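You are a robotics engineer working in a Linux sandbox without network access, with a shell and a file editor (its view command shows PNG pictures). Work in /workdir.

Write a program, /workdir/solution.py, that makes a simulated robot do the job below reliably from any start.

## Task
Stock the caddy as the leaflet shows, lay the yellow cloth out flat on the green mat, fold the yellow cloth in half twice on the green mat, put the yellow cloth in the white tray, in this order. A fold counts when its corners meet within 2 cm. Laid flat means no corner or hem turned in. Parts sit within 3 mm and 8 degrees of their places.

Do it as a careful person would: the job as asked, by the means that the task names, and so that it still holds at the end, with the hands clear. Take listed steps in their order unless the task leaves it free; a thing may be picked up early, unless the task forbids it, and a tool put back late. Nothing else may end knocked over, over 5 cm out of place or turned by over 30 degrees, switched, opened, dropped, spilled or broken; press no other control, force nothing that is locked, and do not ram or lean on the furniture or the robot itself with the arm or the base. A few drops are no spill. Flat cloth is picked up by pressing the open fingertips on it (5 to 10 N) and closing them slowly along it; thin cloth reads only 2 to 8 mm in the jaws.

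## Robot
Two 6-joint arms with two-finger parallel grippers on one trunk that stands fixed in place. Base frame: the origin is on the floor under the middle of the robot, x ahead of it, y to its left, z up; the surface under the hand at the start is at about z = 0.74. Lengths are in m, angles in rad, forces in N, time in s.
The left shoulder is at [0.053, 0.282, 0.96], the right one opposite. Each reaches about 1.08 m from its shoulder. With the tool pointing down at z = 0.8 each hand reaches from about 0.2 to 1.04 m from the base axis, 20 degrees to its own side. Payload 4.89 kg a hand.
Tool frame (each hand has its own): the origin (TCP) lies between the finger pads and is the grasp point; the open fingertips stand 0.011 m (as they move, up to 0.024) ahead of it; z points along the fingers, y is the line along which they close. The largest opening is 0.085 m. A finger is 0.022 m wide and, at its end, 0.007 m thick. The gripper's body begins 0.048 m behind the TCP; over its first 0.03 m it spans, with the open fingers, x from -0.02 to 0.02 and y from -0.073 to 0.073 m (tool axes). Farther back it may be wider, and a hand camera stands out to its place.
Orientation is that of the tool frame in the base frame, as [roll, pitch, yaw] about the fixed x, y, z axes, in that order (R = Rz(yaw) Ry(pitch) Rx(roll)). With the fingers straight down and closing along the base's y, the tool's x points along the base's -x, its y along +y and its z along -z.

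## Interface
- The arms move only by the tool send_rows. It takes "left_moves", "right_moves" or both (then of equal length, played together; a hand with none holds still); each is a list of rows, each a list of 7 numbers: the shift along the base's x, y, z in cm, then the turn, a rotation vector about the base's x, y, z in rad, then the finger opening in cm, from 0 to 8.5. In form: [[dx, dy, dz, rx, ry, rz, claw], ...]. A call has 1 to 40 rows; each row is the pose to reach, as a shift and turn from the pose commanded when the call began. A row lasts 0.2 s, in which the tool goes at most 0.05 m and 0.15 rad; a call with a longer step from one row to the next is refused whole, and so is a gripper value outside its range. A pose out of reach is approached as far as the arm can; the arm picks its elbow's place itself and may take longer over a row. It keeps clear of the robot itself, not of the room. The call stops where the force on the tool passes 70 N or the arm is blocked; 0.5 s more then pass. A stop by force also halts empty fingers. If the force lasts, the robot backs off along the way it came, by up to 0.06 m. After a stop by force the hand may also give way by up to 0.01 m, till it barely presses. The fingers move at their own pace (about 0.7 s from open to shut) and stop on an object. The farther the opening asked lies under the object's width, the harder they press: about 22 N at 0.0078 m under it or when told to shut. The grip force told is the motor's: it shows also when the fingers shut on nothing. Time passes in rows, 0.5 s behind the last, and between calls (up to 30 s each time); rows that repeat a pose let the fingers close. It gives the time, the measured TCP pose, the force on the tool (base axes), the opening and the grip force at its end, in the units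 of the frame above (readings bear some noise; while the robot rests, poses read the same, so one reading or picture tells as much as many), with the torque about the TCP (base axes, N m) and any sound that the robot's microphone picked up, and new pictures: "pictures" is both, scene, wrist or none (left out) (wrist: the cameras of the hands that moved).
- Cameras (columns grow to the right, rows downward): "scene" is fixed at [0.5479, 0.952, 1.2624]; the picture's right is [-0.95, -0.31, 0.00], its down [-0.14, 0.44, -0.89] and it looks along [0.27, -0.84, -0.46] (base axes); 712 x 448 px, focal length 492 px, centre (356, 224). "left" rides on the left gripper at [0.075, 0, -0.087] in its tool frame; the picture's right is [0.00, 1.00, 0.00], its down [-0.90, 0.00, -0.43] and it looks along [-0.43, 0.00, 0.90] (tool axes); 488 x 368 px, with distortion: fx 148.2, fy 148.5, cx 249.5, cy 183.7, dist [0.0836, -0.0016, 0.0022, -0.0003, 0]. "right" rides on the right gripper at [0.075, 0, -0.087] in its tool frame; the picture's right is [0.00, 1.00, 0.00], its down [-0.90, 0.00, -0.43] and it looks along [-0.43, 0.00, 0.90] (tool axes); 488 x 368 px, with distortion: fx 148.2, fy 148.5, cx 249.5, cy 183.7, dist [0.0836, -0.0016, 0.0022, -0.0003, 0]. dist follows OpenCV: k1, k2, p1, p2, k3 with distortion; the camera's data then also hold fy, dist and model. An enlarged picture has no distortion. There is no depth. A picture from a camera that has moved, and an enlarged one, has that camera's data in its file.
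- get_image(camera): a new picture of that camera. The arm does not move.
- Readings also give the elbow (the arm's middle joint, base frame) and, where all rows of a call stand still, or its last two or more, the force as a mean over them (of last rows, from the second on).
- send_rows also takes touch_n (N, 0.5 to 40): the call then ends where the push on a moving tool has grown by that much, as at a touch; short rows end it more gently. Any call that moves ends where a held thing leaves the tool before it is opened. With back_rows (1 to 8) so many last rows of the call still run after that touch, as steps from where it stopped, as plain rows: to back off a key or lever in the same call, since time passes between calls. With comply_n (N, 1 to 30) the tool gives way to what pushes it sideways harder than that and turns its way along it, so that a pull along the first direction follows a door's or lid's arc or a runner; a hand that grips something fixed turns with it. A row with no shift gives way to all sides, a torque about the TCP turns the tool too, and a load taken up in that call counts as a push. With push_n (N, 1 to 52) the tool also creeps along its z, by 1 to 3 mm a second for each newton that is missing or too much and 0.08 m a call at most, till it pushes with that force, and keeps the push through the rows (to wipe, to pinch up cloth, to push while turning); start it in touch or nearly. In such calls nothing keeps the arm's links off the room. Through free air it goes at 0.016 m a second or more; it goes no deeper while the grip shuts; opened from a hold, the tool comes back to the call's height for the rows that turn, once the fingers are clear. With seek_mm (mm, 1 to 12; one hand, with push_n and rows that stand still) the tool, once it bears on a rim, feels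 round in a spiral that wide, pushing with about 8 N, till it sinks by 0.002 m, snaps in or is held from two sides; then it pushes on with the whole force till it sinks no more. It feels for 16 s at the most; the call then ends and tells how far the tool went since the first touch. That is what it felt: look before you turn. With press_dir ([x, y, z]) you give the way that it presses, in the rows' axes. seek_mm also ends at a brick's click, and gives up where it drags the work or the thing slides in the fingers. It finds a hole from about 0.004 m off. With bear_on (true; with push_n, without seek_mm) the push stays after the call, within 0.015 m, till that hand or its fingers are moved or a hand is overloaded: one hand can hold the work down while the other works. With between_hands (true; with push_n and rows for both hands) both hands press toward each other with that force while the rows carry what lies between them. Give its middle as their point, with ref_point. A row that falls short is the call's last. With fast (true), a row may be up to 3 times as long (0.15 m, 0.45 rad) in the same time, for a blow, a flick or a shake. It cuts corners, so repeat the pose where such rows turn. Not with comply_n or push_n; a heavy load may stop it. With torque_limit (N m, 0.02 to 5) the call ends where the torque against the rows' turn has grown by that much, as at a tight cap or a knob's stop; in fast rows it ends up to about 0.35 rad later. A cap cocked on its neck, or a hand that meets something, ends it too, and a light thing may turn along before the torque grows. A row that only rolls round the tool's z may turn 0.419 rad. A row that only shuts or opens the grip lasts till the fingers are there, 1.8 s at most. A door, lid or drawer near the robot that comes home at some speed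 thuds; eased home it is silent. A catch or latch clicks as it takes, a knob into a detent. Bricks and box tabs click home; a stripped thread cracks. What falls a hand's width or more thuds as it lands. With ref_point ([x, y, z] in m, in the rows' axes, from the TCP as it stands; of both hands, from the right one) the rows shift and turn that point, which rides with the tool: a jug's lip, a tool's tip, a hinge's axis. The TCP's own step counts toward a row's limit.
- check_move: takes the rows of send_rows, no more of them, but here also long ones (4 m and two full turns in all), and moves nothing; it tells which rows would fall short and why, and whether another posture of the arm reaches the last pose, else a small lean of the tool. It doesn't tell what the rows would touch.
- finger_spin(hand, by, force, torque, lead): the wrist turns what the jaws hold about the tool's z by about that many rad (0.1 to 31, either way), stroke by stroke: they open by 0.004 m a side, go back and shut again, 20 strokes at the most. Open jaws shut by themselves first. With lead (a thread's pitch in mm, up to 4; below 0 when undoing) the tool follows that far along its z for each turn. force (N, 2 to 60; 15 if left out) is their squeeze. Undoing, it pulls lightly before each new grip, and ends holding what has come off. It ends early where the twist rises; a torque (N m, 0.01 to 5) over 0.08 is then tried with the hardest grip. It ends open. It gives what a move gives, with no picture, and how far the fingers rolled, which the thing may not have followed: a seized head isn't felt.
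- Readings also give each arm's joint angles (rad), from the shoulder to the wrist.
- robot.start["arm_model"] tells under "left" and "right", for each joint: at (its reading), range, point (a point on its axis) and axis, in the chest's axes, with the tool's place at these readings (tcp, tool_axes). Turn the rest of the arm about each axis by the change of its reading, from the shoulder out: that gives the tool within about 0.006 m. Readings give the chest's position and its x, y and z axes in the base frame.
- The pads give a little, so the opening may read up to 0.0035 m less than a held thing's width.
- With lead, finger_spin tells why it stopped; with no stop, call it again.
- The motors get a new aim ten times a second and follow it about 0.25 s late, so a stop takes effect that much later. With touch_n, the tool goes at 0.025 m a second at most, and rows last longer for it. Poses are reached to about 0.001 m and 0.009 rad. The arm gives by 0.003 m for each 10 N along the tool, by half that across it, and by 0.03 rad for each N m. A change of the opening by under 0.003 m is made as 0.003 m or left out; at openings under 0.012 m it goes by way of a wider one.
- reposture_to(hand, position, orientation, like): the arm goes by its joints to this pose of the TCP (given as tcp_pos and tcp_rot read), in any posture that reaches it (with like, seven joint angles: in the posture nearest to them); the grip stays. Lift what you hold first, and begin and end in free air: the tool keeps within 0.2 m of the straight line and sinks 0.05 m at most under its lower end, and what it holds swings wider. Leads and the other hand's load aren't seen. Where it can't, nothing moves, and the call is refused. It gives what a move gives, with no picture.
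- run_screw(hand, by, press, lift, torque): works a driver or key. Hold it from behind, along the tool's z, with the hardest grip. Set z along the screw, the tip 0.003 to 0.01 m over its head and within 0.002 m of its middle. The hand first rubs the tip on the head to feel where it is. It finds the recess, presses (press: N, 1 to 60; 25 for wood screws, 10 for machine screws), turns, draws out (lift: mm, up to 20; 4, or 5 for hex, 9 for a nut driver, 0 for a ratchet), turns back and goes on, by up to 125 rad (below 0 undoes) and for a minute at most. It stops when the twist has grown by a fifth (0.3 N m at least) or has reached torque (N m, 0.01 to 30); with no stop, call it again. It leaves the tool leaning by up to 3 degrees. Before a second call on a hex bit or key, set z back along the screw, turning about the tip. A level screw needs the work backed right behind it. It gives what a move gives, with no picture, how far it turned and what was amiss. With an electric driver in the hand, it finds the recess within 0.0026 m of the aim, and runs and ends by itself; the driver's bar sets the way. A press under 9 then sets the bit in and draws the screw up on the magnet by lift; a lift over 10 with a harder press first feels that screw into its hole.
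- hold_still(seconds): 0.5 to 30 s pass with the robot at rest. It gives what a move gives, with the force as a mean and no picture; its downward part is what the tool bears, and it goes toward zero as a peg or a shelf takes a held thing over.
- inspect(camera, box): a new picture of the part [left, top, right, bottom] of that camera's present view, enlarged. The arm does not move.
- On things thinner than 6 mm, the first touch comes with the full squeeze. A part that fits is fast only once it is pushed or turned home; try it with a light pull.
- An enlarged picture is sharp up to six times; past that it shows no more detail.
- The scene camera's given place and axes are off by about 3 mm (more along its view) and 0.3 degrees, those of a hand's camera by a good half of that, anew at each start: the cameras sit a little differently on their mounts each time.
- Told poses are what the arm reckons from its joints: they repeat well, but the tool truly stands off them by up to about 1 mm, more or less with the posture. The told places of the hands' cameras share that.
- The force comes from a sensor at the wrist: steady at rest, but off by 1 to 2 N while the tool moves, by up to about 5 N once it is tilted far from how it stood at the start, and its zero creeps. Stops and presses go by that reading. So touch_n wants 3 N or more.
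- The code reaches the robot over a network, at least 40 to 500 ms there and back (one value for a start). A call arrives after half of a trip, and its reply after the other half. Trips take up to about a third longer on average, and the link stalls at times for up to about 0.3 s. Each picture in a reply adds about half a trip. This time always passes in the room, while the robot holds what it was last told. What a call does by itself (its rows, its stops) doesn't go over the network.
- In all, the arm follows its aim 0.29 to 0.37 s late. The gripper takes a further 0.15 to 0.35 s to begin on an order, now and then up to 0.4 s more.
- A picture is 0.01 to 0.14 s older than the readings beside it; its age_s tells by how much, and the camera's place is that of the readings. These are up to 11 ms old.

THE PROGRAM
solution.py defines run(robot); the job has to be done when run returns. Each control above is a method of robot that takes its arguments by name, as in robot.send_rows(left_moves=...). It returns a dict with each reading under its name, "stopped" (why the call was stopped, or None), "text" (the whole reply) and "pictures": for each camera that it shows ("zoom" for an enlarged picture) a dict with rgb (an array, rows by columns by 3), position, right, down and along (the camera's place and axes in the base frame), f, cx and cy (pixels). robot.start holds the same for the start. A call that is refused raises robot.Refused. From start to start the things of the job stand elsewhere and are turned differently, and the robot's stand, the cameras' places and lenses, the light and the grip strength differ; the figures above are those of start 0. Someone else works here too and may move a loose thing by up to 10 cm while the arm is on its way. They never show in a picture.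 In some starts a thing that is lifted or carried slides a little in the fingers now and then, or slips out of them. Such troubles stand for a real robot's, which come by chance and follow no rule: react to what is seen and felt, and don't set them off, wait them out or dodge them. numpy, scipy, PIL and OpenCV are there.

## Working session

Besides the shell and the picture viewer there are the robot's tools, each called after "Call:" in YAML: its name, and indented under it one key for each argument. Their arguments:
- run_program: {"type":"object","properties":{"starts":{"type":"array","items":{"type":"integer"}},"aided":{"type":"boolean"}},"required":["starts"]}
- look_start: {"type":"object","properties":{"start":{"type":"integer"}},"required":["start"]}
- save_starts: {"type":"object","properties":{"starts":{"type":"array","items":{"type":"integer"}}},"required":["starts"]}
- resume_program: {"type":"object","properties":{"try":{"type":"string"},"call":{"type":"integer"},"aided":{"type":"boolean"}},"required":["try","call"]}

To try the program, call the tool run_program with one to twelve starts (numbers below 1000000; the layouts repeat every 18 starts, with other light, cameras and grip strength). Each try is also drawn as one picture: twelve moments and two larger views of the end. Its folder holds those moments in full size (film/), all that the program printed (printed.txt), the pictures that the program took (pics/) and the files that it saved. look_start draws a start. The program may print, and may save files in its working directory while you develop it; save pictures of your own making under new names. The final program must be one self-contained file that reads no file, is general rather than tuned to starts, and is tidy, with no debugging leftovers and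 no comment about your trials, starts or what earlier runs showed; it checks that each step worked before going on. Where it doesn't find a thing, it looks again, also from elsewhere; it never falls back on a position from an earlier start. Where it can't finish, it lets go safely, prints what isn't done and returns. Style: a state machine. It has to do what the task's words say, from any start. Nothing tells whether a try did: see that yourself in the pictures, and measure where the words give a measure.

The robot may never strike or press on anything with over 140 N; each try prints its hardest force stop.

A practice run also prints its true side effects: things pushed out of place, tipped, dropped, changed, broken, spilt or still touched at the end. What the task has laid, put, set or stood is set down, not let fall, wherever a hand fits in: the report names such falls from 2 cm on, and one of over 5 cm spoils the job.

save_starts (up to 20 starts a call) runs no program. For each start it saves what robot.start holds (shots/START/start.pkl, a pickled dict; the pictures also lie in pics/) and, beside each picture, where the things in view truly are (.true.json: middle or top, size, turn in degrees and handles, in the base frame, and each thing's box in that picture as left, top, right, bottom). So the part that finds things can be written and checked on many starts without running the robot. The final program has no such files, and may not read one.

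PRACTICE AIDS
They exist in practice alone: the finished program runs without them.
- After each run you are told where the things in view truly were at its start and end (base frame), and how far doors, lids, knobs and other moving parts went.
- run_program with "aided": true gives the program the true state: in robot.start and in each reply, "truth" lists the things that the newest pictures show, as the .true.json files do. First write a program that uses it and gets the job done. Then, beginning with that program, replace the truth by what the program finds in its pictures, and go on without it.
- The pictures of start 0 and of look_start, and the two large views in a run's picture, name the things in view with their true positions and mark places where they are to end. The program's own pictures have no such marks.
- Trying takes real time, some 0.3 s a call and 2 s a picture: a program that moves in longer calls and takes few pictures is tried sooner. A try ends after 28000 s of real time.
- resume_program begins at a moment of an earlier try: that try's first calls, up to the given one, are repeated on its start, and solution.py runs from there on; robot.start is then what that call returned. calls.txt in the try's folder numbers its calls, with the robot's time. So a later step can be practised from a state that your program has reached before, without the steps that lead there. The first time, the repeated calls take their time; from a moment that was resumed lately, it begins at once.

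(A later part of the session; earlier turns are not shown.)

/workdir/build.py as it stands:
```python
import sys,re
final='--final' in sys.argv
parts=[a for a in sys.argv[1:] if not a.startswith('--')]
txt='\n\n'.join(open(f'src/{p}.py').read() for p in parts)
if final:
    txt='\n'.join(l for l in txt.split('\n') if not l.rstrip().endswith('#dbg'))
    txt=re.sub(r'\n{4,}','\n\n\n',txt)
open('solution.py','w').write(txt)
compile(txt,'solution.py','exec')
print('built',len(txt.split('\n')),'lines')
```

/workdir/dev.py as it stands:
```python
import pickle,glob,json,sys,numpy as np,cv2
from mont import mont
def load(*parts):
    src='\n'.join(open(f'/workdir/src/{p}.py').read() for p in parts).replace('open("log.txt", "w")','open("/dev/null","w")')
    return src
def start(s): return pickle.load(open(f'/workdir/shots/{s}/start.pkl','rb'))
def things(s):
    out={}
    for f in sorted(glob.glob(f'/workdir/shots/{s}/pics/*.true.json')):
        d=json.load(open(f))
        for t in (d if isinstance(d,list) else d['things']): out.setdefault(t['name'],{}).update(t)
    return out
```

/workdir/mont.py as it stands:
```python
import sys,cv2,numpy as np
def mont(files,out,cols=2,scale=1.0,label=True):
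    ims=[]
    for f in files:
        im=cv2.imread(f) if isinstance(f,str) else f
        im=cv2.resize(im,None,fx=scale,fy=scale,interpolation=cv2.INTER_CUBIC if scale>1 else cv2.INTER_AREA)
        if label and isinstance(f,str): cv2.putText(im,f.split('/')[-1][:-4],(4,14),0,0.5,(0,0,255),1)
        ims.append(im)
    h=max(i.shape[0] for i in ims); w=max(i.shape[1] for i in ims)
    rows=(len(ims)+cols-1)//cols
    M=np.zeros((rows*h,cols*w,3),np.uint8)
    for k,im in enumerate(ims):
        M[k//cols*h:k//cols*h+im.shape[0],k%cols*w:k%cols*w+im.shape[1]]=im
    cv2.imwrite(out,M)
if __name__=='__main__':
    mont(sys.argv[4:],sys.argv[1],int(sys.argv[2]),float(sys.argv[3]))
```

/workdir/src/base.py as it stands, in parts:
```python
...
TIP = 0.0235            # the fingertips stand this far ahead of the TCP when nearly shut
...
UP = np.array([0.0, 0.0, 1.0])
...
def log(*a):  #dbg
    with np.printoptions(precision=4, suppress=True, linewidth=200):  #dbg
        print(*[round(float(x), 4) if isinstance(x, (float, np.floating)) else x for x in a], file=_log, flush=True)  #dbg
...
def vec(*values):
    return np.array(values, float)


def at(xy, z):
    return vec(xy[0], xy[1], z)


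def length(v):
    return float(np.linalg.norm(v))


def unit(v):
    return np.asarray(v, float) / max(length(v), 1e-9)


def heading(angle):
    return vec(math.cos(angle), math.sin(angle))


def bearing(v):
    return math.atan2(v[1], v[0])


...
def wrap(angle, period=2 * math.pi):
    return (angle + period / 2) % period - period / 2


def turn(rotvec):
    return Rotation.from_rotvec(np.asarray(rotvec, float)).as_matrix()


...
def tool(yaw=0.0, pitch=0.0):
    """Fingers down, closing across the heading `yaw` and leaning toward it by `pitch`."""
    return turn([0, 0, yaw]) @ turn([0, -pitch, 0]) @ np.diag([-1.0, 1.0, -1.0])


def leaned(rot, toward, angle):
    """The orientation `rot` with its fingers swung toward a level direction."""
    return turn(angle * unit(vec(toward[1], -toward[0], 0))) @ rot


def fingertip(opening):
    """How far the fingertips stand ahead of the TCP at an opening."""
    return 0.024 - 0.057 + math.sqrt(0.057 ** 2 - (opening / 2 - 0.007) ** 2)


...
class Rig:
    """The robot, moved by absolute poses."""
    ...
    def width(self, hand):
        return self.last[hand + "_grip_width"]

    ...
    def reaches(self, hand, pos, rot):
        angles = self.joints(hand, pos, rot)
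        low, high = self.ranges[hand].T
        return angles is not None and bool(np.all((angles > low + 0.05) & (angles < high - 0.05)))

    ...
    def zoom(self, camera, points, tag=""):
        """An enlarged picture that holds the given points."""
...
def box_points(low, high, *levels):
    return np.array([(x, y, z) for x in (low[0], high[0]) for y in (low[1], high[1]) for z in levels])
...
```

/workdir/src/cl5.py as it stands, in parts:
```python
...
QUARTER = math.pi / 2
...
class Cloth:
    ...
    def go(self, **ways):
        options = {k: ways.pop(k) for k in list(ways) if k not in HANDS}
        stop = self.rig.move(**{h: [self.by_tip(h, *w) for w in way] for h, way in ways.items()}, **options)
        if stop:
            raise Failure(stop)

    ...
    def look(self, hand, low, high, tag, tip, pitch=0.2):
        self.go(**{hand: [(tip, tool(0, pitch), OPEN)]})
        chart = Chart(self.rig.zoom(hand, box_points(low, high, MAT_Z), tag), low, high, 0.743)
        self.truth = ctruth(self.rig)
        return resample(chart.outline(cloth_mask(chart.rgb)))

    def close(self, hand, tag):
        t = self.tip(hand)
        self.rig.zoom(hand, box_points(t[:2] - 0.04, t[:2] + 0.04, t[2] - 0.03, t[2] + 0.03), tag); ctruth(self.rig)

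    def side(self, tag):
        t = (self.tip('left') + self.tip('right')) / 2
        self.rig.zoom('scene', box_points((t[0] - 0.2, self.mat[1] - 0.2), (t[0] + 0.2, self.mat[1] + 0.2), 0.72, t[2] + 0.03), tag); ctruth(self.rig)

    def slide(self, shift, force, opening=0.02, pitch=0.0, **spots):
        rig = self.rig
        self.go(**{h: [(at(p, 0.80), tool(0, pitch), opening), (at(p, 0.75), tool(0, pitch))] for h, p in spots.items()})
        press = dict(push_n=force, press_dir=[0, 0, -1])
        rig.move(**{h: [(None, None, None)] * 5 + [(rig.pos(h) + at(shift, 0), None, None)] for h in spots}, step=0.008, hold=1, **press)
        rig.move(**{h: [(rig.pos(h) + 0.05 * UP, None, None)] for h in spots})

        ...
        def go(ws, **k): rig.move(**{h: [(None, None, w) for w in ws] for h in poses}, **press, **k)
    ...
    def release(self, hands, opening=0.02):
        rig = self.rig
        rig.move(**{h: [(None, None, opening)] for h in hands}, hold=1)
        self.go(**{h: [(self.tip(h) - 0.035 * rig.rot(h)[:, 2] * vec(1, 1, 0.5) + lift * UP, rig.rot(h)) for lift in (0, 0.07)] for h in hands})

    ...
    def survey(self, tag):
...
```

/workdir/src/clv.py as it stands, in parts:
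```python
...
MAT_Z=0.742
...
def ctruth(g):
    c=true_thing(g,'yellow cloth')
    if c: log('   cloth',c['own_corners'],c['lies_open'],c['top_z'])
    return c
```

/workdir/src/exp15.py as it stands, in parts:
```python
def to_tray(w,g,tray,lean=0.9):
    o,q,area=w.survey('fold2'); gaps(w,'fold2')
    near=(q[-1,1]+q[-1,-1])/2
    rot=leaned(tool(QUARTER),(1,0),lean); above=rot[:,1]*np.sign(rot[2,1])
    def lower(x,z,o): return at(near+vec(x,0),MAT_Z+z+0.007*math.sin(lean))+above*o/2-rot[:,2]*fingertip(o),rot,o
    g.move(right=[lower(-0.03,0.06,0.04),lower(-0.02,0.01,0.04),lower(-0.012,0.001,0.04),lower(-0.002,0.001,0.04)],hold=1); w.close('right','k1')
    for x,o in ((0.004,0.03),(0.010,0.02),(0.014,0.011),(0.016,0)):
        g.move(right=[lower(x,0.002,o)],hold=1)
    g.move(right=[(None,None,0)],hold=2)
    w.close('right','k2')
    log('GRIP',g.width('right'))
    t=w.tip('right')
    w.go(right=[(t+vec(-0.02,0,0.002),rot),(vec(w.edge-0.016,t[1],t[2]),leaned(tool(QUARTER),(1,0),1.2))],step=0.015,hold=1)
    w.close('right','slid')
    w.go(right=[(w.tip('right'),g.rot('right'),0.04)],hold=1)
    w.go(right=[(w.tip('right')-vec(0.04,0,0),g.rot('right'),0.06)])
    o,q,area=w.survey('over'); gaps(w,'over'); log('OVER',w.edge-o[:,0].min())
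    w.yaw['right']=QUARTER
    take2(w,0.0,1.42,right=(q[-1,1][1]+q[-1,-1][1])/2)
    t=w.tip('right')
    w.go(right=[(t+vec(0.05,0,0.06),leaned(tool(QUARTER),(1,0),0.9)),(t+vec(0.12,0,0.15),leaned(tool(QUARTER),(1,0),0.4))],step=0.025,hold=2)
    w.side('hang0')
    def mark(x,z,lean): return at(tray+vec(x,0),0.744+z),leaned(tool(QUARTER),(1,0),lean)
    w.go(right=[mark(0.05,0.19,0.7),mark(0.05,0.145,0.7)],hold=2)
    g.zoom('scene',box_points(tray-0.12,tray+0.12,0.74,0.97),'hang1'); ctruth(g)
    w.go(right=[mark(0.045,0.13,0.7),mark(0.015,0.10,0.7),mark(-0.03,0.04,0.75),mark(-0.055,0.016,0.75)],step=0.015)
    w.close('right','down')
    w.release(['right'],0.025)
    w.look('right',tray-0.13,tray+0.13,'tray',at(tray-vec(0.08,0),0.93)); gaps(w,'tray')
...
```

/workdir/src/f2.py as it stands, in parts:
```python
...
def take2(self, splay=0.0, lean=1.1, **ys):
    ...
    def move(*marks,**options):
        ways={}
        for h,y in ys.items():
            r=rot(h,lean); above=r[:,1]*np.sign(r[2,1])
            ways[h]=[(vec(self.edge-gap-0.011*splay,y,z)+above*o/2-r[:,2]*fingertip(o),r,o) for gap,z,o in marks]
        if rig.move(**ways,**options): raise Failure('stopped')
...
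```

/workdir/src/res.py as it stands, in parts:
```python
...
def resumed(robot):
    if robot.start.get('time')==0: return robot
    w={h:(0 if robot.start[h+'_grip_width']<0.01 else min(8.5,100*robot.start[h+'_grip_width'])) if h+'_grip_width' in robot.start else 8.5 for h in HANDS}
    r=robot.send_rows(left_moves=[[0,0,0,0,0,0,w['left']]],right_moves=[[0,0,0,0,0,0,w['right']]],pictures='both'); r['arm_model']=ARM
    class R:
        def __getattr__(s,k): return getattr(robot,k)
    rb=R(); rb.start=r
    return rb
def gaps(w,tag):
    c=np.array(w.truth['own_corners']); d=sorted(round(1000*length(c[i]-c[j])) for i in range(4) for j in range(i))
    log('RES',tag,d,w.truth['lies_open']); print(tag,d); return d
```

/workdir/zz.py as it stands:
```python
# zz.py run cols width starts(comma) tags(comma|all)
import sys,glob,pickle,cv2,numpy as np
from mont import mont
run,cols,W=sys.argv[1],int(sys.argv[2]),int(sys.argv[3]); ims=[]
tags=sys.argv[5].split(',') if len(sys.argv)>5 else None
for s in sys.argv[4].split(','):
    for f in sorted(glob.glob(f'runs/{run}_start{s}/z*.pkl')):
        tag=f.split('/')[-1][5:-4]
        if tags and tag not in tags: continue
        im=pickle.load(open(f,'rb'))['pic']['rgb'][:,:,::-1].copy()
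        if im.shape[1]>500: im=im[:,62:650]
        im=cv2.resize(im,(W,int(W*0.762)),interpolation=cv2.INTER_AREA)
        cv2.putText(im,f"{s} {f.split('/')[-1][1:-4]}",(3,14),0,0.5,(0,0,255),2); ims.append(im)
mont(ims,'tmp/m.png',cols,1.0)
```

```bash
cd /workdir && grep -E '^(GRIP|OVER|EDGE|FOLD|UNRE|   cloth)' runs/021_start8/log.txt; python3 zz.py 021 5 360 8
```

```text
   cloth [[0.864, 0.023, 0.743], [0.87, 0.019, 0.752], [0.876, 0.018, 0.746], [0.862, 0.023, 0.745]] 0.27 0.763
FOLD2 size 158 154 fill 0.9501 gaps [3, 3, 9, 5]
   cloth [[0.864, 0.023, 0.743], [0.87, 0.019, 0.752], [0.876, 0.018, 0.746], [0.862, 0.023, 0.745]] 0.27 0.763
   cloth [[0.864, 0.023, 0.743], [0.872, 0.019, 0.752], [0.877, 0.018, 0.746], [0.863, 0.023, 0.745]] 0.26 0.763
GRIP 0.0037
   cloth [[0.719, 0.018, 0.743], [0.718, 0.012, 0.752], [0.726, 0.011, 0.749], [0.717, 0.018, 0.745]] 0.27 0.763
   cloth [[0.719, 0.018, 0.743], [0.718, 0.012, 0.752], [0.726, 0.011, 0.749], [0.717, 0.018, 0.745]] 0.27 0.761
OVER size 155 154 fill 0.9641 gaps [6, 4, 6, 5]
OVER 0.025
   cloth [[0.719, 0.018, 0.743], [0.718, 0.013, 0.752], [0.726, 0.011, 0.749], [0.717, 0.018, 0.745]] 0.27 0.763
EDGE {'right': 0.004}
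   cloth [[0.701, 0.001, 0.792], [0.723, 0.003, 0.798], [0.717, -0.002, 0.788], [0.708, 0.002, 0.791]] 0.08 0.945
   cloth [[1.001, -0.363, 0.749], [1.024, -0.349, 0.758], [1.019, -0.358, 0.747], [1.009, -0.359, 0.748]] 0.09 0.902
   cloth [[0.99, -0.351, 0.745], [1.014, -0.343, 0.751], [1.007, -0.344, 0.747], [0.996, -0.349, 0.745]] 0.22 0.779
   cloth [[0.99, -0.351, 0.745], [1.015, -0.343, 0.751], [1.008, -0.345, 0.746], [0.997, -0.349, 0.745]] 0.23 0.78
```

View /workdir/tmp/m.png

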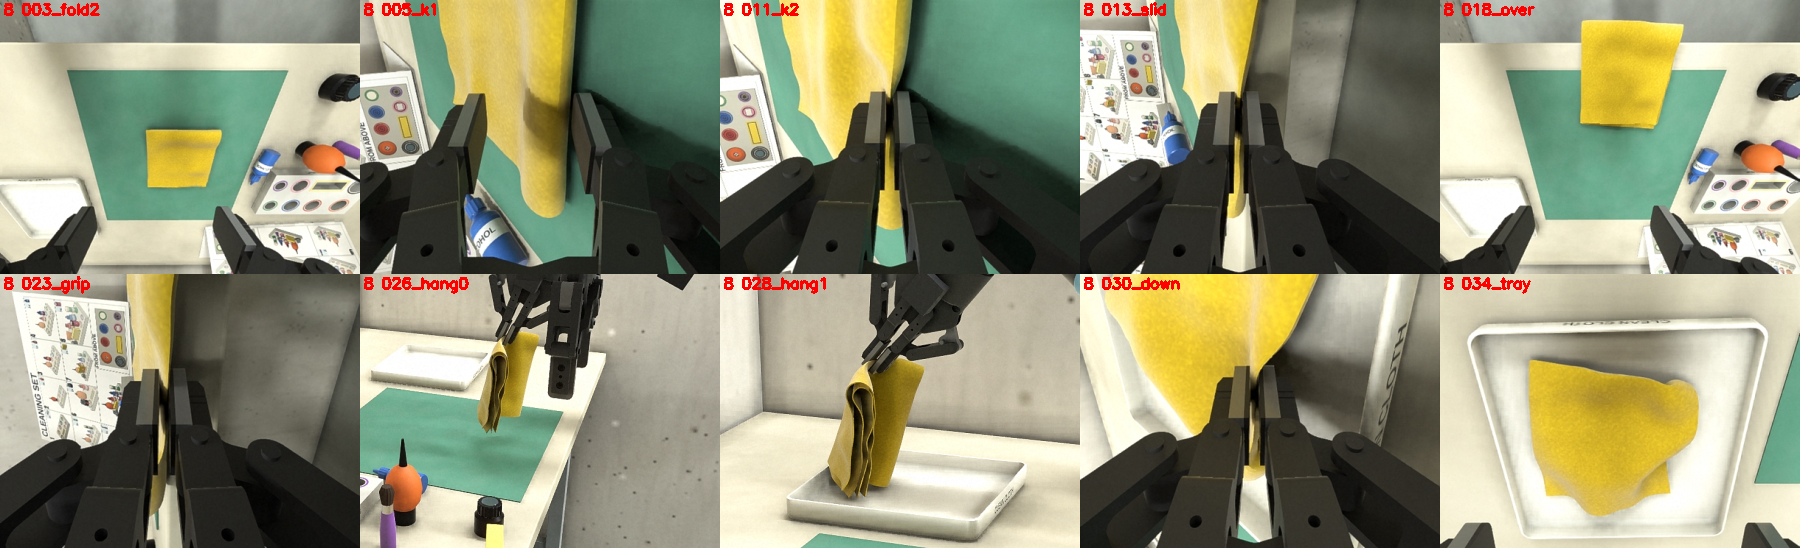

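```bash
cd /workdir && python3 - <<'E'
import dev, numpy as np
exec(dev.load('base','clv','cl5'))
for s in range(18):
    class R: start=dev.start(s)
    g=Rig(R()); T=dev.things(s)
    t=T.get('white tray'); c=T.get('cleaning caddy'); cl=T['yellow cloth']
    p=np.array(t.get('top',t.get('middle'))[:2]); yaw=t['turned'] if 'turned' in t else [v for k,v in t.items() if 'turn' in k][0]
    a=wrap(math.radians(yaw),math.pi/2); d=p-g.shoulder['right'][:2]
    res=[]
    for ang,off in ((a,0.095),(a+math.pi/2,0.095),(a-math.pi/2,0.095)):
        tip=at(p+off*heading(ang),0.744+0.145)
        for l in np.arange(0,1.6,0.05):
            rot=leaned(tool(ang+QUARTER),tip[:2]-g.shoulder['right'][:2],l)
            if g.reaches('right',tip-TIP*rot[:,2],rot): res.append(round(l,2)); break
        else: res.append(None)
    print(s,'tray',p,round(math.degrees(a)),'r %.3f'%length(d),'brg',round(math.degrees(bearing(d))),'lean',res,'caddy',c['middle'][:2] if c else None,'cloth',cl['middle'][:2], g.shoulder['right'])
E
```

```text
Traceback (most recent call last):
  File "<stdin>", line 7, in <module>
IndexError: list index out of range
```

```bash
cd /workdir && python3 - <<'E'
import dev, numpy as np
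T=dev.things(0)
for k,v in T.items(): print(k,v)
E
```

```text
air blower {'name': 'air blower', 'centre': [0.714, 0.305, 0.802], 'size': [0.052, 0.052, 0.125], 'yaw': -87.0, 'tilt': 0, 'foot_top_z': [0.74, 0.865], 'box': [365, 253, 397, 324]}
acetone dropper {'name': 'acetone dropper', 'centre': [0.736, 0.206, 0.785], 'size': [0.032, 0.032, 0.09], 'yaw': 82.0, 'tilt': 0, 'foot_top_z': [0.74, 0.83], 'box': [374, 240, 392, 276]}
alcohol dropper {'name': 'alcohol dropper', 'centre': [0.827, 0.185, 0.785], 'size': [0.032, 0.032, 0.09], 'yaw': 103.0, 'tilt': 0, 'foot_top_z': [0.74, 0.83], 'box': [331, 228, 348, 273]}
swab tube {'name': 'swab tube', 'centre': [0.786, 0.275, 0.787], 'size': [0.027, 0.027, 0.095], 'yaw': 131.0, 'tilt': 0, 'foot_top_z': [0.74, 0.835], 'box': [337, 250, 353, 303]}
inspection loupe {'name': 'inspection loupe', 'centre': [0.674, 0.237, 0.763], 'size': [0.04, 0.04, 0.046], 'yaw': -80.0, 'tilt': 0, 'foot_top_z': [0.74, 0.786], 'box': [401, 272, 425, 305]}
lens tissue pack {'name': 'lens tissue pack', 'centre': [0.709, 0.521, 0.771], 'size': [0.07, 0.02, 0.062], 'yaw': 114.0, 'tilt': 0, 'foot_top_z': [0.74, 0.802], 'box': [330, 362, 351, 441]}
finger cot tub {'name': 'finger cot tub', 'centre': [0.777, 0.381, 0.765], 'size': [0.032, 0.032, 0.05], 'yaw': -3.0, 'tilt': 0, 'foot_top_z': [0.74, 0.79], 'box': [318, 307, 339, 345]}
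lens brush {'name': 'lens brush', 'centre': [0.696, 0.436, 0.786], 'size': [0.021, 0.021, 0.092], 'yaw': -100.0, 'tilt': 0, 'foot_top_z': [0.74, 0.832], 'box': [361, 321, 376, 379]}
yellow cloth {'name': 'yellow cloth', 'centre': [0.731, -0.386, 0.759], 'corners': [[0.683, -0.299, 0.743], [0.627, -0.472, 0.741], [0.72, -0.513, 0.747], [0.829, -0.4, 0.756]], 'top_z': 0.799, 'own_corners': [[0.697, -0.3, 0.741], [0.743, -0.351, 0.741], [0.735, -0.356, 0.778], [0.627, -0.472, 0.741]], 'lies_open': 0.29, 'box': [405, 150, 477, 185]}
green mat {'name': 'green mat', 'top': [0.82, -0.02, 0.742], 'size': [0.37, 0.38], 'yaw': -90.0}
white tray {'name': 'white tray', 'top': [0.999, -0.338, 0.744], 'size': [0.22, 0.22, 0.025], 'yaw': -70.0, 'centre': [0.999, -0.338, 0.752], 'tilt': 0, 'foot_top_z': [0.74, 0.765], 'box': [304, 147, 384, 182]}
cleaning caddy {'name': 'cleaning caddy', 'centre': [0.89, 0.34, 0.754], 'size': [0.245, 0.13, 0.028], 'yaw': -90.0, 'tilt': 0, 'foot_top_z': [0.74, 0.768], 'box': [200, 255, 336, 366]}
```

```bash
cd /workdir && python3 - <<'E'
import dev, numpy as np
exec(dev.load('base','clv','cl5'))
for s in range(18):
    class R: start=dev.start(s)
    g=Rig(R()); T=dev.things(s)
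    t=T.get('white tray'); c=T.get('cleaning caddy'); cl=T['yellow cloth']
    p=np.array(t.get('top',t.get('centre'))[:2]); yaw=t['yaw']
    a=wrap(math.radians(yaw),math.pi/2); d=p-g.shoulder['right'][:2]
    res=[]
    for ang,off in ((a,0.095),(a+math.pi/2,0.095),(a-math.pi/2,0.095),(a,0)):
        tip=at(p+off*heading(ang),0.744+0.145)
        for l in np.arange(0,1.6,0.05):
            rot=leaned(tool(ang+QUARTER),tip[:2]-g.shoulder['right'][:2],l)
            if g.reaches('right',tip-TIP*rot[:,2],rot): res.append(float(round(l,2))); break
        else: res.append(None)
    print(s,'tray',p,round(math.degrees(a)),'r %.3f'%length(d),'brg',round(math.degrees(bearing(d))),'lean',res,'caddy',c['centre'][:2] if c else None,'cloth',cl['centre'][:2])
E
```

```text
0 tray [ 0.999 -0.338] 20 r 0.943 brg 5 lean [0.55, 0.1, 0.3, 0.2] caddy [0.89, 0.34] cloth [0.731, -0.386]
1 tray [ 1.061 -0.327] 7 r 1.005 brg 5 lean [1.1, None, 0.45, 0.45] caddy None cloth [0.774, -0.375]
2 tray [ 1.053 -0.322] 35 r 0.998 brg 6 lean [0.85, 0.25, 0.65, 0.4] caddy [0.89, 0.34] cloth [0.73, -0.333]
3 tray [ 1.005 -0.379] 2 r 0.946 brg 2 lean [0.6, None, 0.2, 0.2] caddy None cloth [0.739, -0.445]
4 tray [ 1.015 -0.374] 11 r 0.956 brg 3 lean [0.65, 0.2, 0.3, 0.25] caddy None cloth [0.708, -0.403]
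5 tray [ 1.092 -0.367] 22 r 1.033 brg 3 lean [None, 0.45, 0.75, 0.55] caddy None cloth [0.771, -0.395]
6 tray [ 1.028 -0.371] 17 r 0.969 brg 3 lean [0.7, 0.2, 0.4, 0.3] caddy [0.94, 0.34] cloth [0.766, -0.376]
7 tray [ 1.007 -0.346] 7 r 0.950 brg 4 lean [0.6, None, 0.25, 0.2] caddy [0.94, 0.34] cloth [0.773, -0.378]
8 tray [ 0.958 -0.396] 1 r 0.898 brg 2 lean [0.4, None, 0.05, 0.05] caddy None cloth [0.733, -0.369]
9 tray [ 1.056 -0.307] 2 r 1.002 brg 6 lean [1.0, 1.4, 0.4, 0.4] caddy None cloth [0.787, -0.271]
10 tray [ 0.981 -0.402] -2 r 0.921 brg 1 lean [0.5, 1.5, 0.1, 0.1] caddy None cloth [0.754, -0.436]
11 tray [ 0.976 -0.361] -15 r 0.918 brg 4 lean [0.45, 0.25, 0.0, 0.1] caddy None cloth [0.703, -0.34]
12 tray [ 0.992 -0.363] 11 r 0.934 brg 3 lean [0.55, 0.15, 0.2, 0.15] caddy None cloth [0.72, -0.392]
13 tray [ 1.002 -0.316] -17 r 0.948 brg 6 lean [0.55, 0.35, 0.1, 0.2] caddy None cloth [0.781, -0.27]
14 tray [ 0.988 -0.386] 21 r 0.929 brg 2 lean [0.5, 0.05, 0.25, 0.15] caddy None cloth [0.713, -0.432]
15 tray [ 0.974 -0.36 ] -5 r 0.916 brg 4 lean [0.45, 0.9, 0.05, 0.1] caddy [0.89, 0.34] cloth [0.731, -0.31]
16 tray [ 0.998 -0.416] -4 r 0.938 brg 0 lean [0.55, 1.4, 0.15, 0.2] caddy None cloth [0.775, -0.428]
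17 tray [ 0.947 -0.345] 13 r 0.890 brg 5 lean [0.35, 0.0, 0.05, 0.0] caddy [0.89, 0.34] cloth [0.727, -0.405]
```

```bash
cd /workdir
python3 - <<'E'
s=open('/workdir/src/exp15.py').read()
a=s.index("    w.yaw['right']=QUARTER"); b=s.index("    w.close('right','down')")
s=s[:a]+'''    w.yaw['right']=QUARTER; skew=0.55
    take2(w,skew,1.42,right=(q[-1,1][1]+q[-1,-1][1])/2)
    held=turn(skew*UP)@leaned(tool(QUARTER),(1,0),1.42)
    def pose(yaw,slope): return turn(yaw*UP)@turn([0,slope,0])@held
    t=w.tip('right')
    w.go(right=[(t+vec(0.05,0,0.06),pose(0,0.6)),(t+vec(0.12,0,0.15),pose(0,1.42))],step=0.025)
    w.side('hang0')
    a=0.02
    def mark(s,z,lean): return at(tray+s*heading(a+QUARTER),0.744+z),pose(a-QUARTER,1.42-lean)
    w.go(right=[mark(-0.125,0.19,0),mark(-0.125,0.15,0)],hold=2)
    g.zoom('scene',box_points(tray-0.12,tray+0.12,0.74,0.97),'hang1'); ctruth(g)
    w.go(right=[mark(-0.08,0.135,0.15),mark(-0.03,0.085,0.45)],step=0.015)
    g.zoom('scene',box_points(tray-0.12,tray+0.12,0.74,0.9),'hang2'); ctruth(g)
    w.go(right=[mark(0.02,0.04,0.65),mark(0.055,0.018,0.7)],step=0.015)
    g.zoom('scene',box_points(tray-0.12,tray+0.12,0.74,0.9),'hang3'); ctruth(g)
'''+s[b:]
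s=s.replace("w.edge-0.016","w.edge-0.026").replace("; w.close('right','k1')","").replace("    w.close('right','k2')\n","").replace("    w.close('right','slid')\n","")
open('/workdir/src/exp16.py','w').write(s)
E
python3 build.py base clv cl5 res f2 exp16
```

```text
built 656 lines
```

Call:
resume_program:
  try: "019_start8"
  call: 99
  aided: true

```text
start 8: the program ran to its end; ended at 227 s after 35 calls; force stops 0; side effects: none; picture: runs/022_start8/film.png
truly, at the start (base frame, m): air blower middle [0.771, 0.219, 0.802], turned -117.0 degrees; acetone dropper middle [0.771, 0.43, 0.785], turned -159.0 degrees; alcohol dropper middle [0.758, 0.141, 0.785], turned -93.0 degrees; swab tube middle [0.733, 0.493, 0.787], turned -97.0 degrees; inspection loupe middle [0.654, 0.203, 0.763], turned -70.0 degrees; lens tissue pack middle [0.618, 0.311, 0.771], turned 104.0 degrees; finger cot tub middle [0.683, 0.374, 0.765], turned -55.0 degrees; lens brush middle [0.764, 0.288, 0.786], turned -69.0 degrees; yellow cloth middle [0.733, -0.369, 0.759], its own corners [[0.694, -0.279, 0.741], [0.772, -0.318, 0.742], [0.783, -0.343, 0.754], [0.63, -0.43, 0.741]], 28% lying open; green mat top [0.82, -0.07, 0.742], turned -90.0 degrees; white tray top [0.958, -0.396, 0.744], turned -89.0 degrees
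truly, at the end (base frame, m): air blower middle [0.771, 0.219, 0.802], turned -117.0 degrees; acetone dropper middle [0.771, 0.43, 0.785], turned -159.0 degrees; alcohol dropper middle [0.817, 0.135, 0.756], turned -100.0 degrees; swab tube middle [0.733, 0.493, 0.787], turned -97.0 degrees; inspection loupe middle [0.654, 0.203, 0.763], turned -70.0 degrees; lens tissue pack middle [0.618, 0.311, 0.771], turned 104.0 degrees; finger cot tub middle [0.683, 0.374, 0.765], turned -55.0 degrees; lens brush middle [0.764, 0.288, 0.786], turned -69.0 degrees; yellow cloth middle [0.959, -0.409, 0.752], its own corners [[1.047, -0.451, 0.745], [1.055, -0.42, 0.747], [1.001, -0.494, 0.784], [0.988, -0.494, 0.77]], 30% lying open; green mat top [0.82, -0.07, 0.742], turned -90.0 degrees; white tray top [0.955, -0.388, 0.744], turned -88.0 degrees; white tray middle [0.955, -0.388, 0.752], turned -88.0 degrees; cleaning caddy middle [0.89, 0.29, 0.754], turned -90.0 degrees
fold2 [3, 9, 11, 12, 13, 15]
over [4, 9, 11, 16, 20, 24]
tray [19, 32, 74, 77, 99, 102]
```

```bash
cd /workdir && grep -E '^(GRIP|OVER|EDGE|FOLD|UNRE|   cloth)' runs/022_start8/log.txt; python3 zz.py 022 5 360 8
```

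```text
   cloth [[0.864, 0.023, 0.743], [0.87, 0.019, 0.752], [0.876, 0.018, 0.746], [0.862, 0.023, 0.745]] 0.27 0.763
FOLD2 size 158 154 fill 0.9502 gaps [3, 3, 9, 5]
GRIP 0.0009
   cloth [[0.693, 0.055, 0.743], [0.676, 0.05, 0.752], [0.7, 0.051, 0.748], [0.69, 0.055, 0.745]] 0.26 0.766
OVER size 152 152 fill 0.9313 gaps [10, 9, 4, 7]
OVER 0.038
   cloth [[0.692, 0.055, 0.743], [0.675, 0.05, 0.752], [0.7, 0.05, 0.748], [0.69, 0.055, 0.744]] 0.26 0.767
EDGE {'right': 0.0025}
   cloth [[0.645, -0.006, 0.795], [0.686, 0.017, 0.82], [0.689, 0.007, 0.789], [0.673, 0.001, 0.786]] 0.09 0.948
   cloth [[1.042, -0.505, 0.766], [1.052, -0.512, 0.794], [1.01, -0.55, 0.742], [0.994, -0.544, 0.741]] 0.1 0.918
   cloth [[1.04, -0.516, 0.765], [1.054, -0.493, 0.766], [1.0, -0.574, 0.741], [0.985, -0.56, 0.741]] 0.24 0.846
   cloth [[1.05, -0.46, 0.745], [1.058, -0.429, 0.747], [1.004, -0.504, 0.784], [0.991, -0.503, 0.77]] 0.3 0.784
   cloth [[1.05, -0.46, 0.745], [1.058, -0.429, 0.747], [1.004, -0.504, 0.784], [0.991, -0.503, 0.77]] 0.3 0.784
   cloth [[1.047, -0.451, 0.745], [1.055, -0.42, 0.747], [1.001, -0.494, 0.784], [0.988, -0.494, 0.77]] 0.3 0.784
```

View /workdir/tmp/m.png

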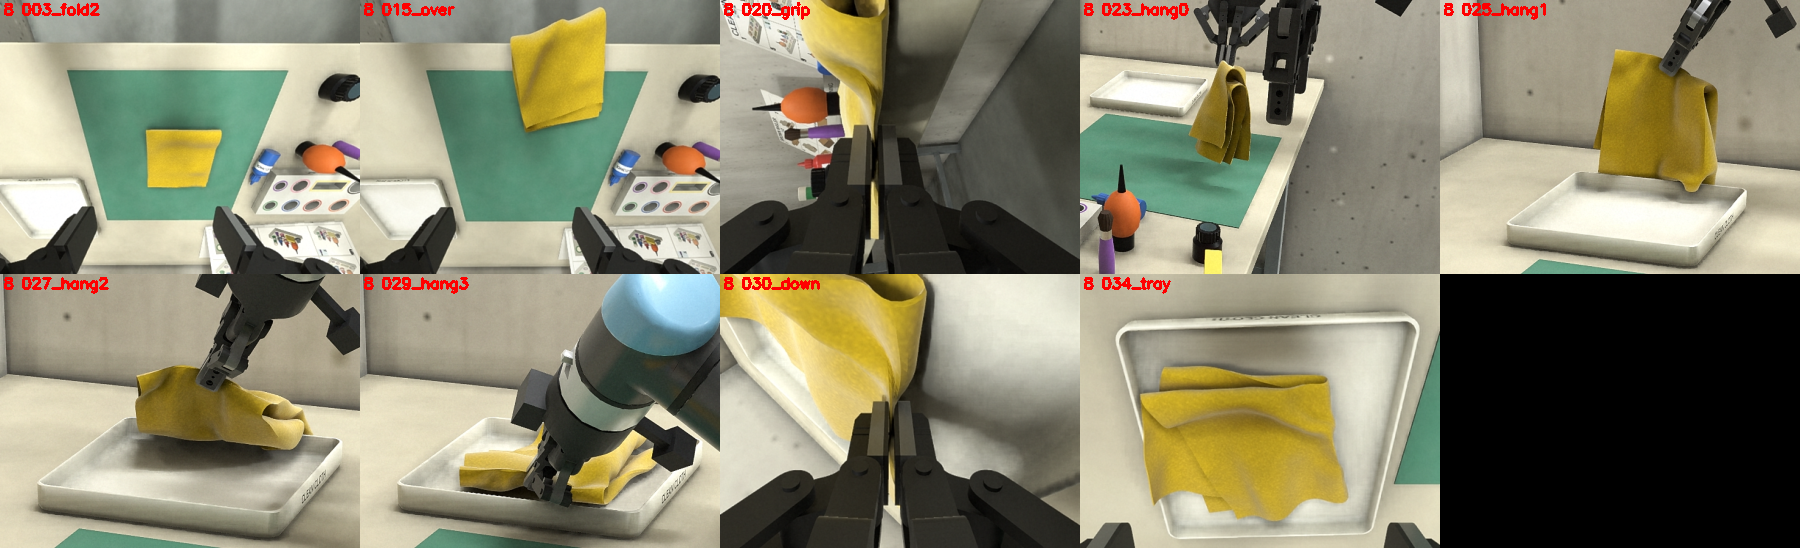

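```bash
cd /workdir
cat > src/exp17.py <<'E'
def to_tray(w,g,tray,depth=0.026,pitch=0.3):
    o,q,area=w.survey('fold2'); gaps(w,'fold2')
    d=unit(q[1,1]-q[-1,-1]); yaw=bearing(d); spot=q[-1,-1]+depth*d
    rot=tool(yaw,pitch)
    def low(z,o): return at(spot,MAT_Z+z+0.011*math.sin(pitch))-rot[:,2]*fingertip(o),rot,o
    g.move(right=[low(0.06,0.08),low(0.002,0.08)],hold=1); w.close('right','k0')
    for o in (0.06,0.04,0.025,0.012,0): g.move(right=[low(0.0015,o)],hold=1)
    g.move(right=[(None,None,0)],hold=1); w.close('right','k1'); w.side('k1')
    log('GRIP',g.width('right'))
    t=w.tip('right')
    w.go(right=[(t+at(0.01*d,0.05),rot)],step=0.02,hold=1); w.side('hang0')
    w.go(right=[(t+at(0.08*d,0.19),rot)],step=0.025,hold=2); w.side('hang0')
    a=0.02+QUARTER/2
    def mark(s,z,lean): return at(tray+s*heading(a),0.744+z),tool(a,lean)
    w.go(right=[mark(0.07,0.22,0.7),mark(0.07,0.18,0.7)],hold=2)
    g.zoom('scene',box_points(tray-0.12,tray+0.12,0.74,0.97),'hang1'); ctruth(g)
    w.go(right=[mark(0.04,0.15,0.65),mark(-0.01,0.09,0.5)],step=0.015)
    g.zoom('scene',box_points(tray-0.12,tray+0.12,0.74,0.9),'hang2'); ctruth(g)
    w.go(right=[mark(-0.05,0.035,0.35),mark(-0.08,0.01,0.3)],step=0.015)
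    g.zoom('scene',box_points(tray-0.12,tray+0.12,0.74,0.9),'hang3'); ctruth(g)
    w.release(['right'],0.05)
    w.look('right',tray-0.13,tray+0.13,'tray',at(tray-vec(0.08,0),0.93)); gaps(w,'tray')
    g.zoom('scene',box_points(tray-0.12,tray+0.12,0.74,0.8),'end')
def run(robot):
    g=Rig(resumed(robot))
    mat=vec(0.82,-0.07); tray=vec(0.958,-0.396)
    w=Cloth(g,mat,mat[0]-0.226)
    try:
        to_tray(w,g,tray)
    except Exception as e:
        import traceback; log(traceback.format_exc()); print(repr(e)[:200])
E
python3 build.py base clv cl5 res f2 exp17
```

```text
built 646 lines
```

Call:
resume_program:
  try: "019_start8"
  call: 99
  aided: true

```text
start 8: the program ran to its end; ended at 206 s after 29 calls; force stops 0; side effects: none; picture: runs/023_start8/film.png
truly, at the start (base frame, m): air blower middle [0.771, 0.219, 0.802], turned -117.0 degrees; acetone dropper middle [0.771, 0.43, 0.785], turned -159.0 degrees; alcohol dropper middle [0.758, 0.141, 0.785], turned -93.0 degrees; swab tube middle [0.733, 0.493, 0.787], turned -97.0 degrees; inspection loupe middle [0.654, 0.203, 0.763], turned -70.0 degrees; lens tissue pack middle [0.618, 0.311, 0.771], turned 104.0 degrees; finger cot tub middle [0.683, 0.374, 0.765], turned -55.0 degrees; lens brush middle [0.764, 0.288, 0.786], turned -69.0 degrees; yellow cloth middle [0.733, -0.369, 0.759], its own corners [[0.694, -0.279, 0.741], [0.772, -0.318, 0.742], [0.783, -0.343, 0.754], [0.63, -0.43, 0.741]], 28% lying open; green mat top [0.82, -0.07, 0.742], turned -90.0 degrees; white tray top [0.958, -0.396, 0.744], turned -89.0 degrees
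truly, at the end (base frame, m): air blower middle [0.771, 0.219, 0.802], turned -117.0 degrees; acetone dropper middle [0.771, 0.43, 0.785], turned -159.0 degrees; alcohol dropper middle [0.817, 0.135, 0.756], turned -100.0 degrees; swab tube middle [0.733, 0.493, 0.787], turned -97.0 degrees; inspection loupe middle [0.654, 0.203, 0.763], turned -70.0 degrees; lens tissue pack middle [0.618, 0.311, 0.771], turned 104.0 degrees; finger cot tub middle [0.683, 0.374, 0.765], turned -55.0 degrees; lens brush middle [0.764, 0.288, 0.786], turned -69.0 degrees; yellow cloth middle [0.954, -0.396, 0.756], its own corners [[1.017, -0.336, 0.745], [1.038, -0.348, 0.751], [1.009, -0.337, 0.749], [1.031, -0.338, 0.747]], 22% lying open; green mat top [0.82, -0.07, 0.742], turned -90.0 degrees; white tray top [0.958, -0.396, 0.744], turned -89.0 degrees; white tray middle [0.958, -0.396, 0.752], turned -89.0 degrees; cleaning caddy middle [0.89, 0.29, 0.754], turned -90.0 degrees
fold2 [3, 9, 11, 12, 13, 15]
tray [9, 13, 14, 22, 25, 31]
```

```bash
cd /workdir && grep -E '^(GRIP|OVER|EDGE|FOLD|UNRE|   cloth)' runs/023_start8/log.txt; python3 zz.py 023 6 300 8
```

```text
   cloth [[0.864, 0.023, 0.743], [0.87, 0.019, 0.752], [0.876, 0.018, 0.746], [0.862, 0.023, 0.745]] 0.27 0.763
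FOLD2 size 158 154 fill 0.95 gaps [3, 3, 9, 5]
   cloth [[0.864, 0.023, 0.743], [0.87, 0.019, 0.752], [0.876, 0.018, 0.746], [0.862, 0.023, 0.745]] 0.27 0.763
   cloth [[0.86, 0.023, 0.743], [0.866, 0.015, 0.752], [0.874, 0.014, 0.747], [0.858, 0.023, 0.745]] 0.25 0.766
   cloth [[0.86, 0.023, 0.743], [0.866, 0.015, 0.752], [0.874, 0.014, 0.747], [0.858, 0.023, 0.745]] 0.25 0.766
GRIP 0.004
   cloth [[0.859, 0.021, 0.743], [0.865, 0.011, 0.752], [0.873, 0.01, 0.747], [0.857, 0.02, 0.745]] 0.23 0.811
   cloth [[0.807, -0.029, 0.752], [0.847, -0.023, 0.778], [0.81, -0.023, 0.767], [0.815, -0.028, 0.748]] 0.12 0.952
   cloth [[1.013, -0.311, 0.745], [1.058, -0.301, 0.777], [1.02, -0.302, 0.764], [1.028, -0.305, 0.745]] 0.11 0.943
   cloth [[1.016, -0.317, 0.745], [1.038, -0.325, 0.753], [1.012, -0.319, 0.75], [1.03, -0.317, 0.748]] 0.16 0.85
   cloth [[1.017, -0.336, 0.745], [1.038, -0.349, 0.751], [1.009, -0.337, 0.749], [1.031, -0.338, 0.747]] 0.22 0.779
   cloth [[1.017, -0.336, 0.745], [1.038, -0.348, 0.751], [1.009, -0.337, 0.749], [1.031, -0.338, 0.747]] 0.22 0.78
```

View /workdir/tmp/m.png

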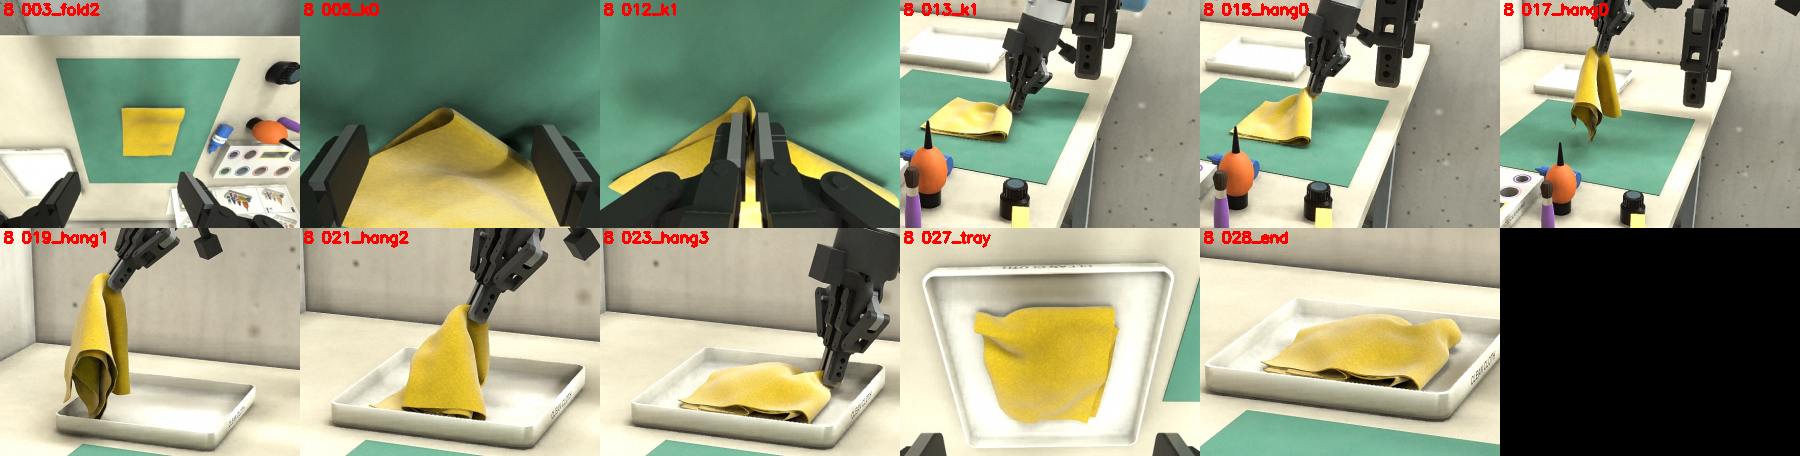

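```bash
cd /workdir
python3 - <<'E'
s=open('/workdir/src/exp17.py').read()
a=s.index("    w.go(right=[(t+at(0.01*d,0.05)"); b=s.index("    w.release(")
s=s[:a]+'''    a=0.02+1.5*QUARTER
    def mark(s,z,lean=pitch): return at(tray+s*heading(a),0.744+z),tool(a,lean)
    w.go(right=[(t+at(0.02*heading(-1.9),0.015),tool(yaw+0.3,pitch)),(t+at(0.02*heading(-1.9)+0.05*heading(-1.3),0.02),tool(yaw+0.9,pitch))],step=0.015,swing=0.1); w.side('tow0')
    w.go(right=[mark(0.19,0.035,0.1),mark(0.15,0.045,0.1)],step=0.015)
    def shot(tag): g.zoom('scene',box_points(tray-0.2,tray+0.2,0.74,0.82),tag); ctruth(g)
    shot('tow1')
    w.go(right=[mark(0.06,0.045,0.1)],step=0.015); shot('tow2')
    w.go(right=[mark(-0.01,0.04,0.0)],step=0.015); shot('tow3')
    w.go(right=[mark(-0.06,0.025,0),mark(-0.082,0.008,0)],step=0.015); shot('tow4')
'''+s[b:]
s=s.replace("; w.close('right','k0')","").replace("; w.close('right','k1'); w.side('k1')","").replace("pitch=0.3","pitch=0.0")
open('/workdir/src/exp18.py','w').write(s)
E
python3 build.py base clv cl5 res f2 exp18
```

```text
built 645 lines
```

Call:
resume_program:
  try: "019_start8"
  call: 99
  aided: true

```text
start 8: the program ran to its end; ended at 208 s after 26 calls; force stops 0; side effects: none; picture: runs/024_start8/film.png
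truly, at the start (base frame, m): air blower middle [0.771, 0.219, 0.802], turned -117.0 degrees; acetone dropper middle [0.771, 0.43, 0.785], turned -159.0 degrees; alcohol dropper middle [0.758, 0.141, 0.785], turned -93.0 degrees; swab tube middle [0.733, 0.493, 0.787], turned -97.0 degrees; inspection loupe middle [0.654, 0.203, 0.763], turned -70.0 degrees; lens tissue pack middle [0.618, 0.311, 0.771], turned 104.0 degrees; finger cot tub middle [0.683, 0.374, 0.765], turned -55.0 degrees; lens brush middle [0.764, 0.288, 0.786], turned -69.0 degrees; yellow cloth middle [0.733, -0.369, 0.759], its own corners [[0.694, -0.279, 0.741], [0.772, -0.318, 0.742], [0.783, -0.343, 0.754], [0.63, -0.43, 0.741]], 28% lying open; green mat top [0.82, -0.07, 0.742], turned -90.0 degrees; white tray top [0.958, -0.396, 0.744], turned -89.0 degrees
truly, at the end (base frame, m): air blower middle [0.771, 0.219, 0.802], turned -117.0 degrees; acetone dropper middle [0.771, 0.43, 0.785], turned -159.0 degrees; alcohol dropper middle [0.817, 0.135, 0.756], turned -100.0 degrees; swab tube middle [0.733, 0.493, 0.787], turned -97.0 degrees; inspection loupe middle [0.654, 0.203, 0.763], turned -70.0 degrees; lens tissue pack middle [0.618, 0.311, 0.771], turned 104.0 degrees; finger cot tub middle [0.683, 0.374, 0.765], turned -55.0 degrees; lens brush middle [0.764, 0.288, 0.786], turned -69.0 degrees; yellow cloth middle [0.975, -0.39, 0.75], its own corners [[0.907, -0.315, 0.745], [0.922, -0.313, 0.755], [0.926, -0.303, 0.75], [0.909, -0.315, 0.748]], 26% lying open; green mat top [0.82, -0.07, 0.742], turned -90.0 degrees; white tray top [0.958, -0.396, 0.744], turned -89.0 degrees; white tray middle [0.958, -0.396, 0.752], turned -89.0 degrees; cleaning caddy middle [0.89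, 0.29, 0.754], turned -90.0 degrees
fold2 [3, 9, 11, 12, 13, 15]
tray [4, 12, 15, 18, 21, 23]
```

```bash
cd /workdir && grep -E '^(GRIP|OVER|EDGE|FOLD|UNRE|   cloth)' runs/024_start8/log.txt; python3 zz.py 024 4 420 8
```

```text
   cloth [[0.864, 0.023, 0.743], [0.87, 0.019, 0.752], [0.876, 0.018, 0.746], [0.862, 0.023, 0.745]] 0.27 0.763
FOLD2 size 158 154 fill 0.95 gaps [3, 3, 9, 5]
GRIP 0.0043
   cloth [[0.801, -0.007, 0.743], [0.809, -0.019, 0.752], [0.819, -0.016, 0.748], [0.799, -0.01, 0.745]] 0.24 0.785
   cloth [[0.758, -0.151, 0.743], [0.772, -0.153, 0.752], [0.777, -0.143, 0.748], [0.759, -0.155, 0.746]] 0.22 0.813
   cloth [[0.805, -0.226, 0.743], [0.819, -0.225, 0.751], [0.822, -0.216, 0.746], [0.806, -0.23, 0.745]] 0.22 0.815
   cloth [[0.868, -0.289, 0.777], [0.882, -0.295, 0.787], [0.887, -0.29, 0.792], [0.87, -0.29, 0.779]] 0.2 0.806
   cloth [[0.907, -0.314, 0.745], [0.922, -0.313, 0.755], [0.926, -0.303, 0.75], [0.909, -0.315, 0.748]] 0.25 0.773
   cloth [[0.907, -0.315, 0.745], [0.922, -0.313, 0.755], [0.926, -0.303, 0.75], [0.909, -0.315, 0.748]] 0.26 0.774
```

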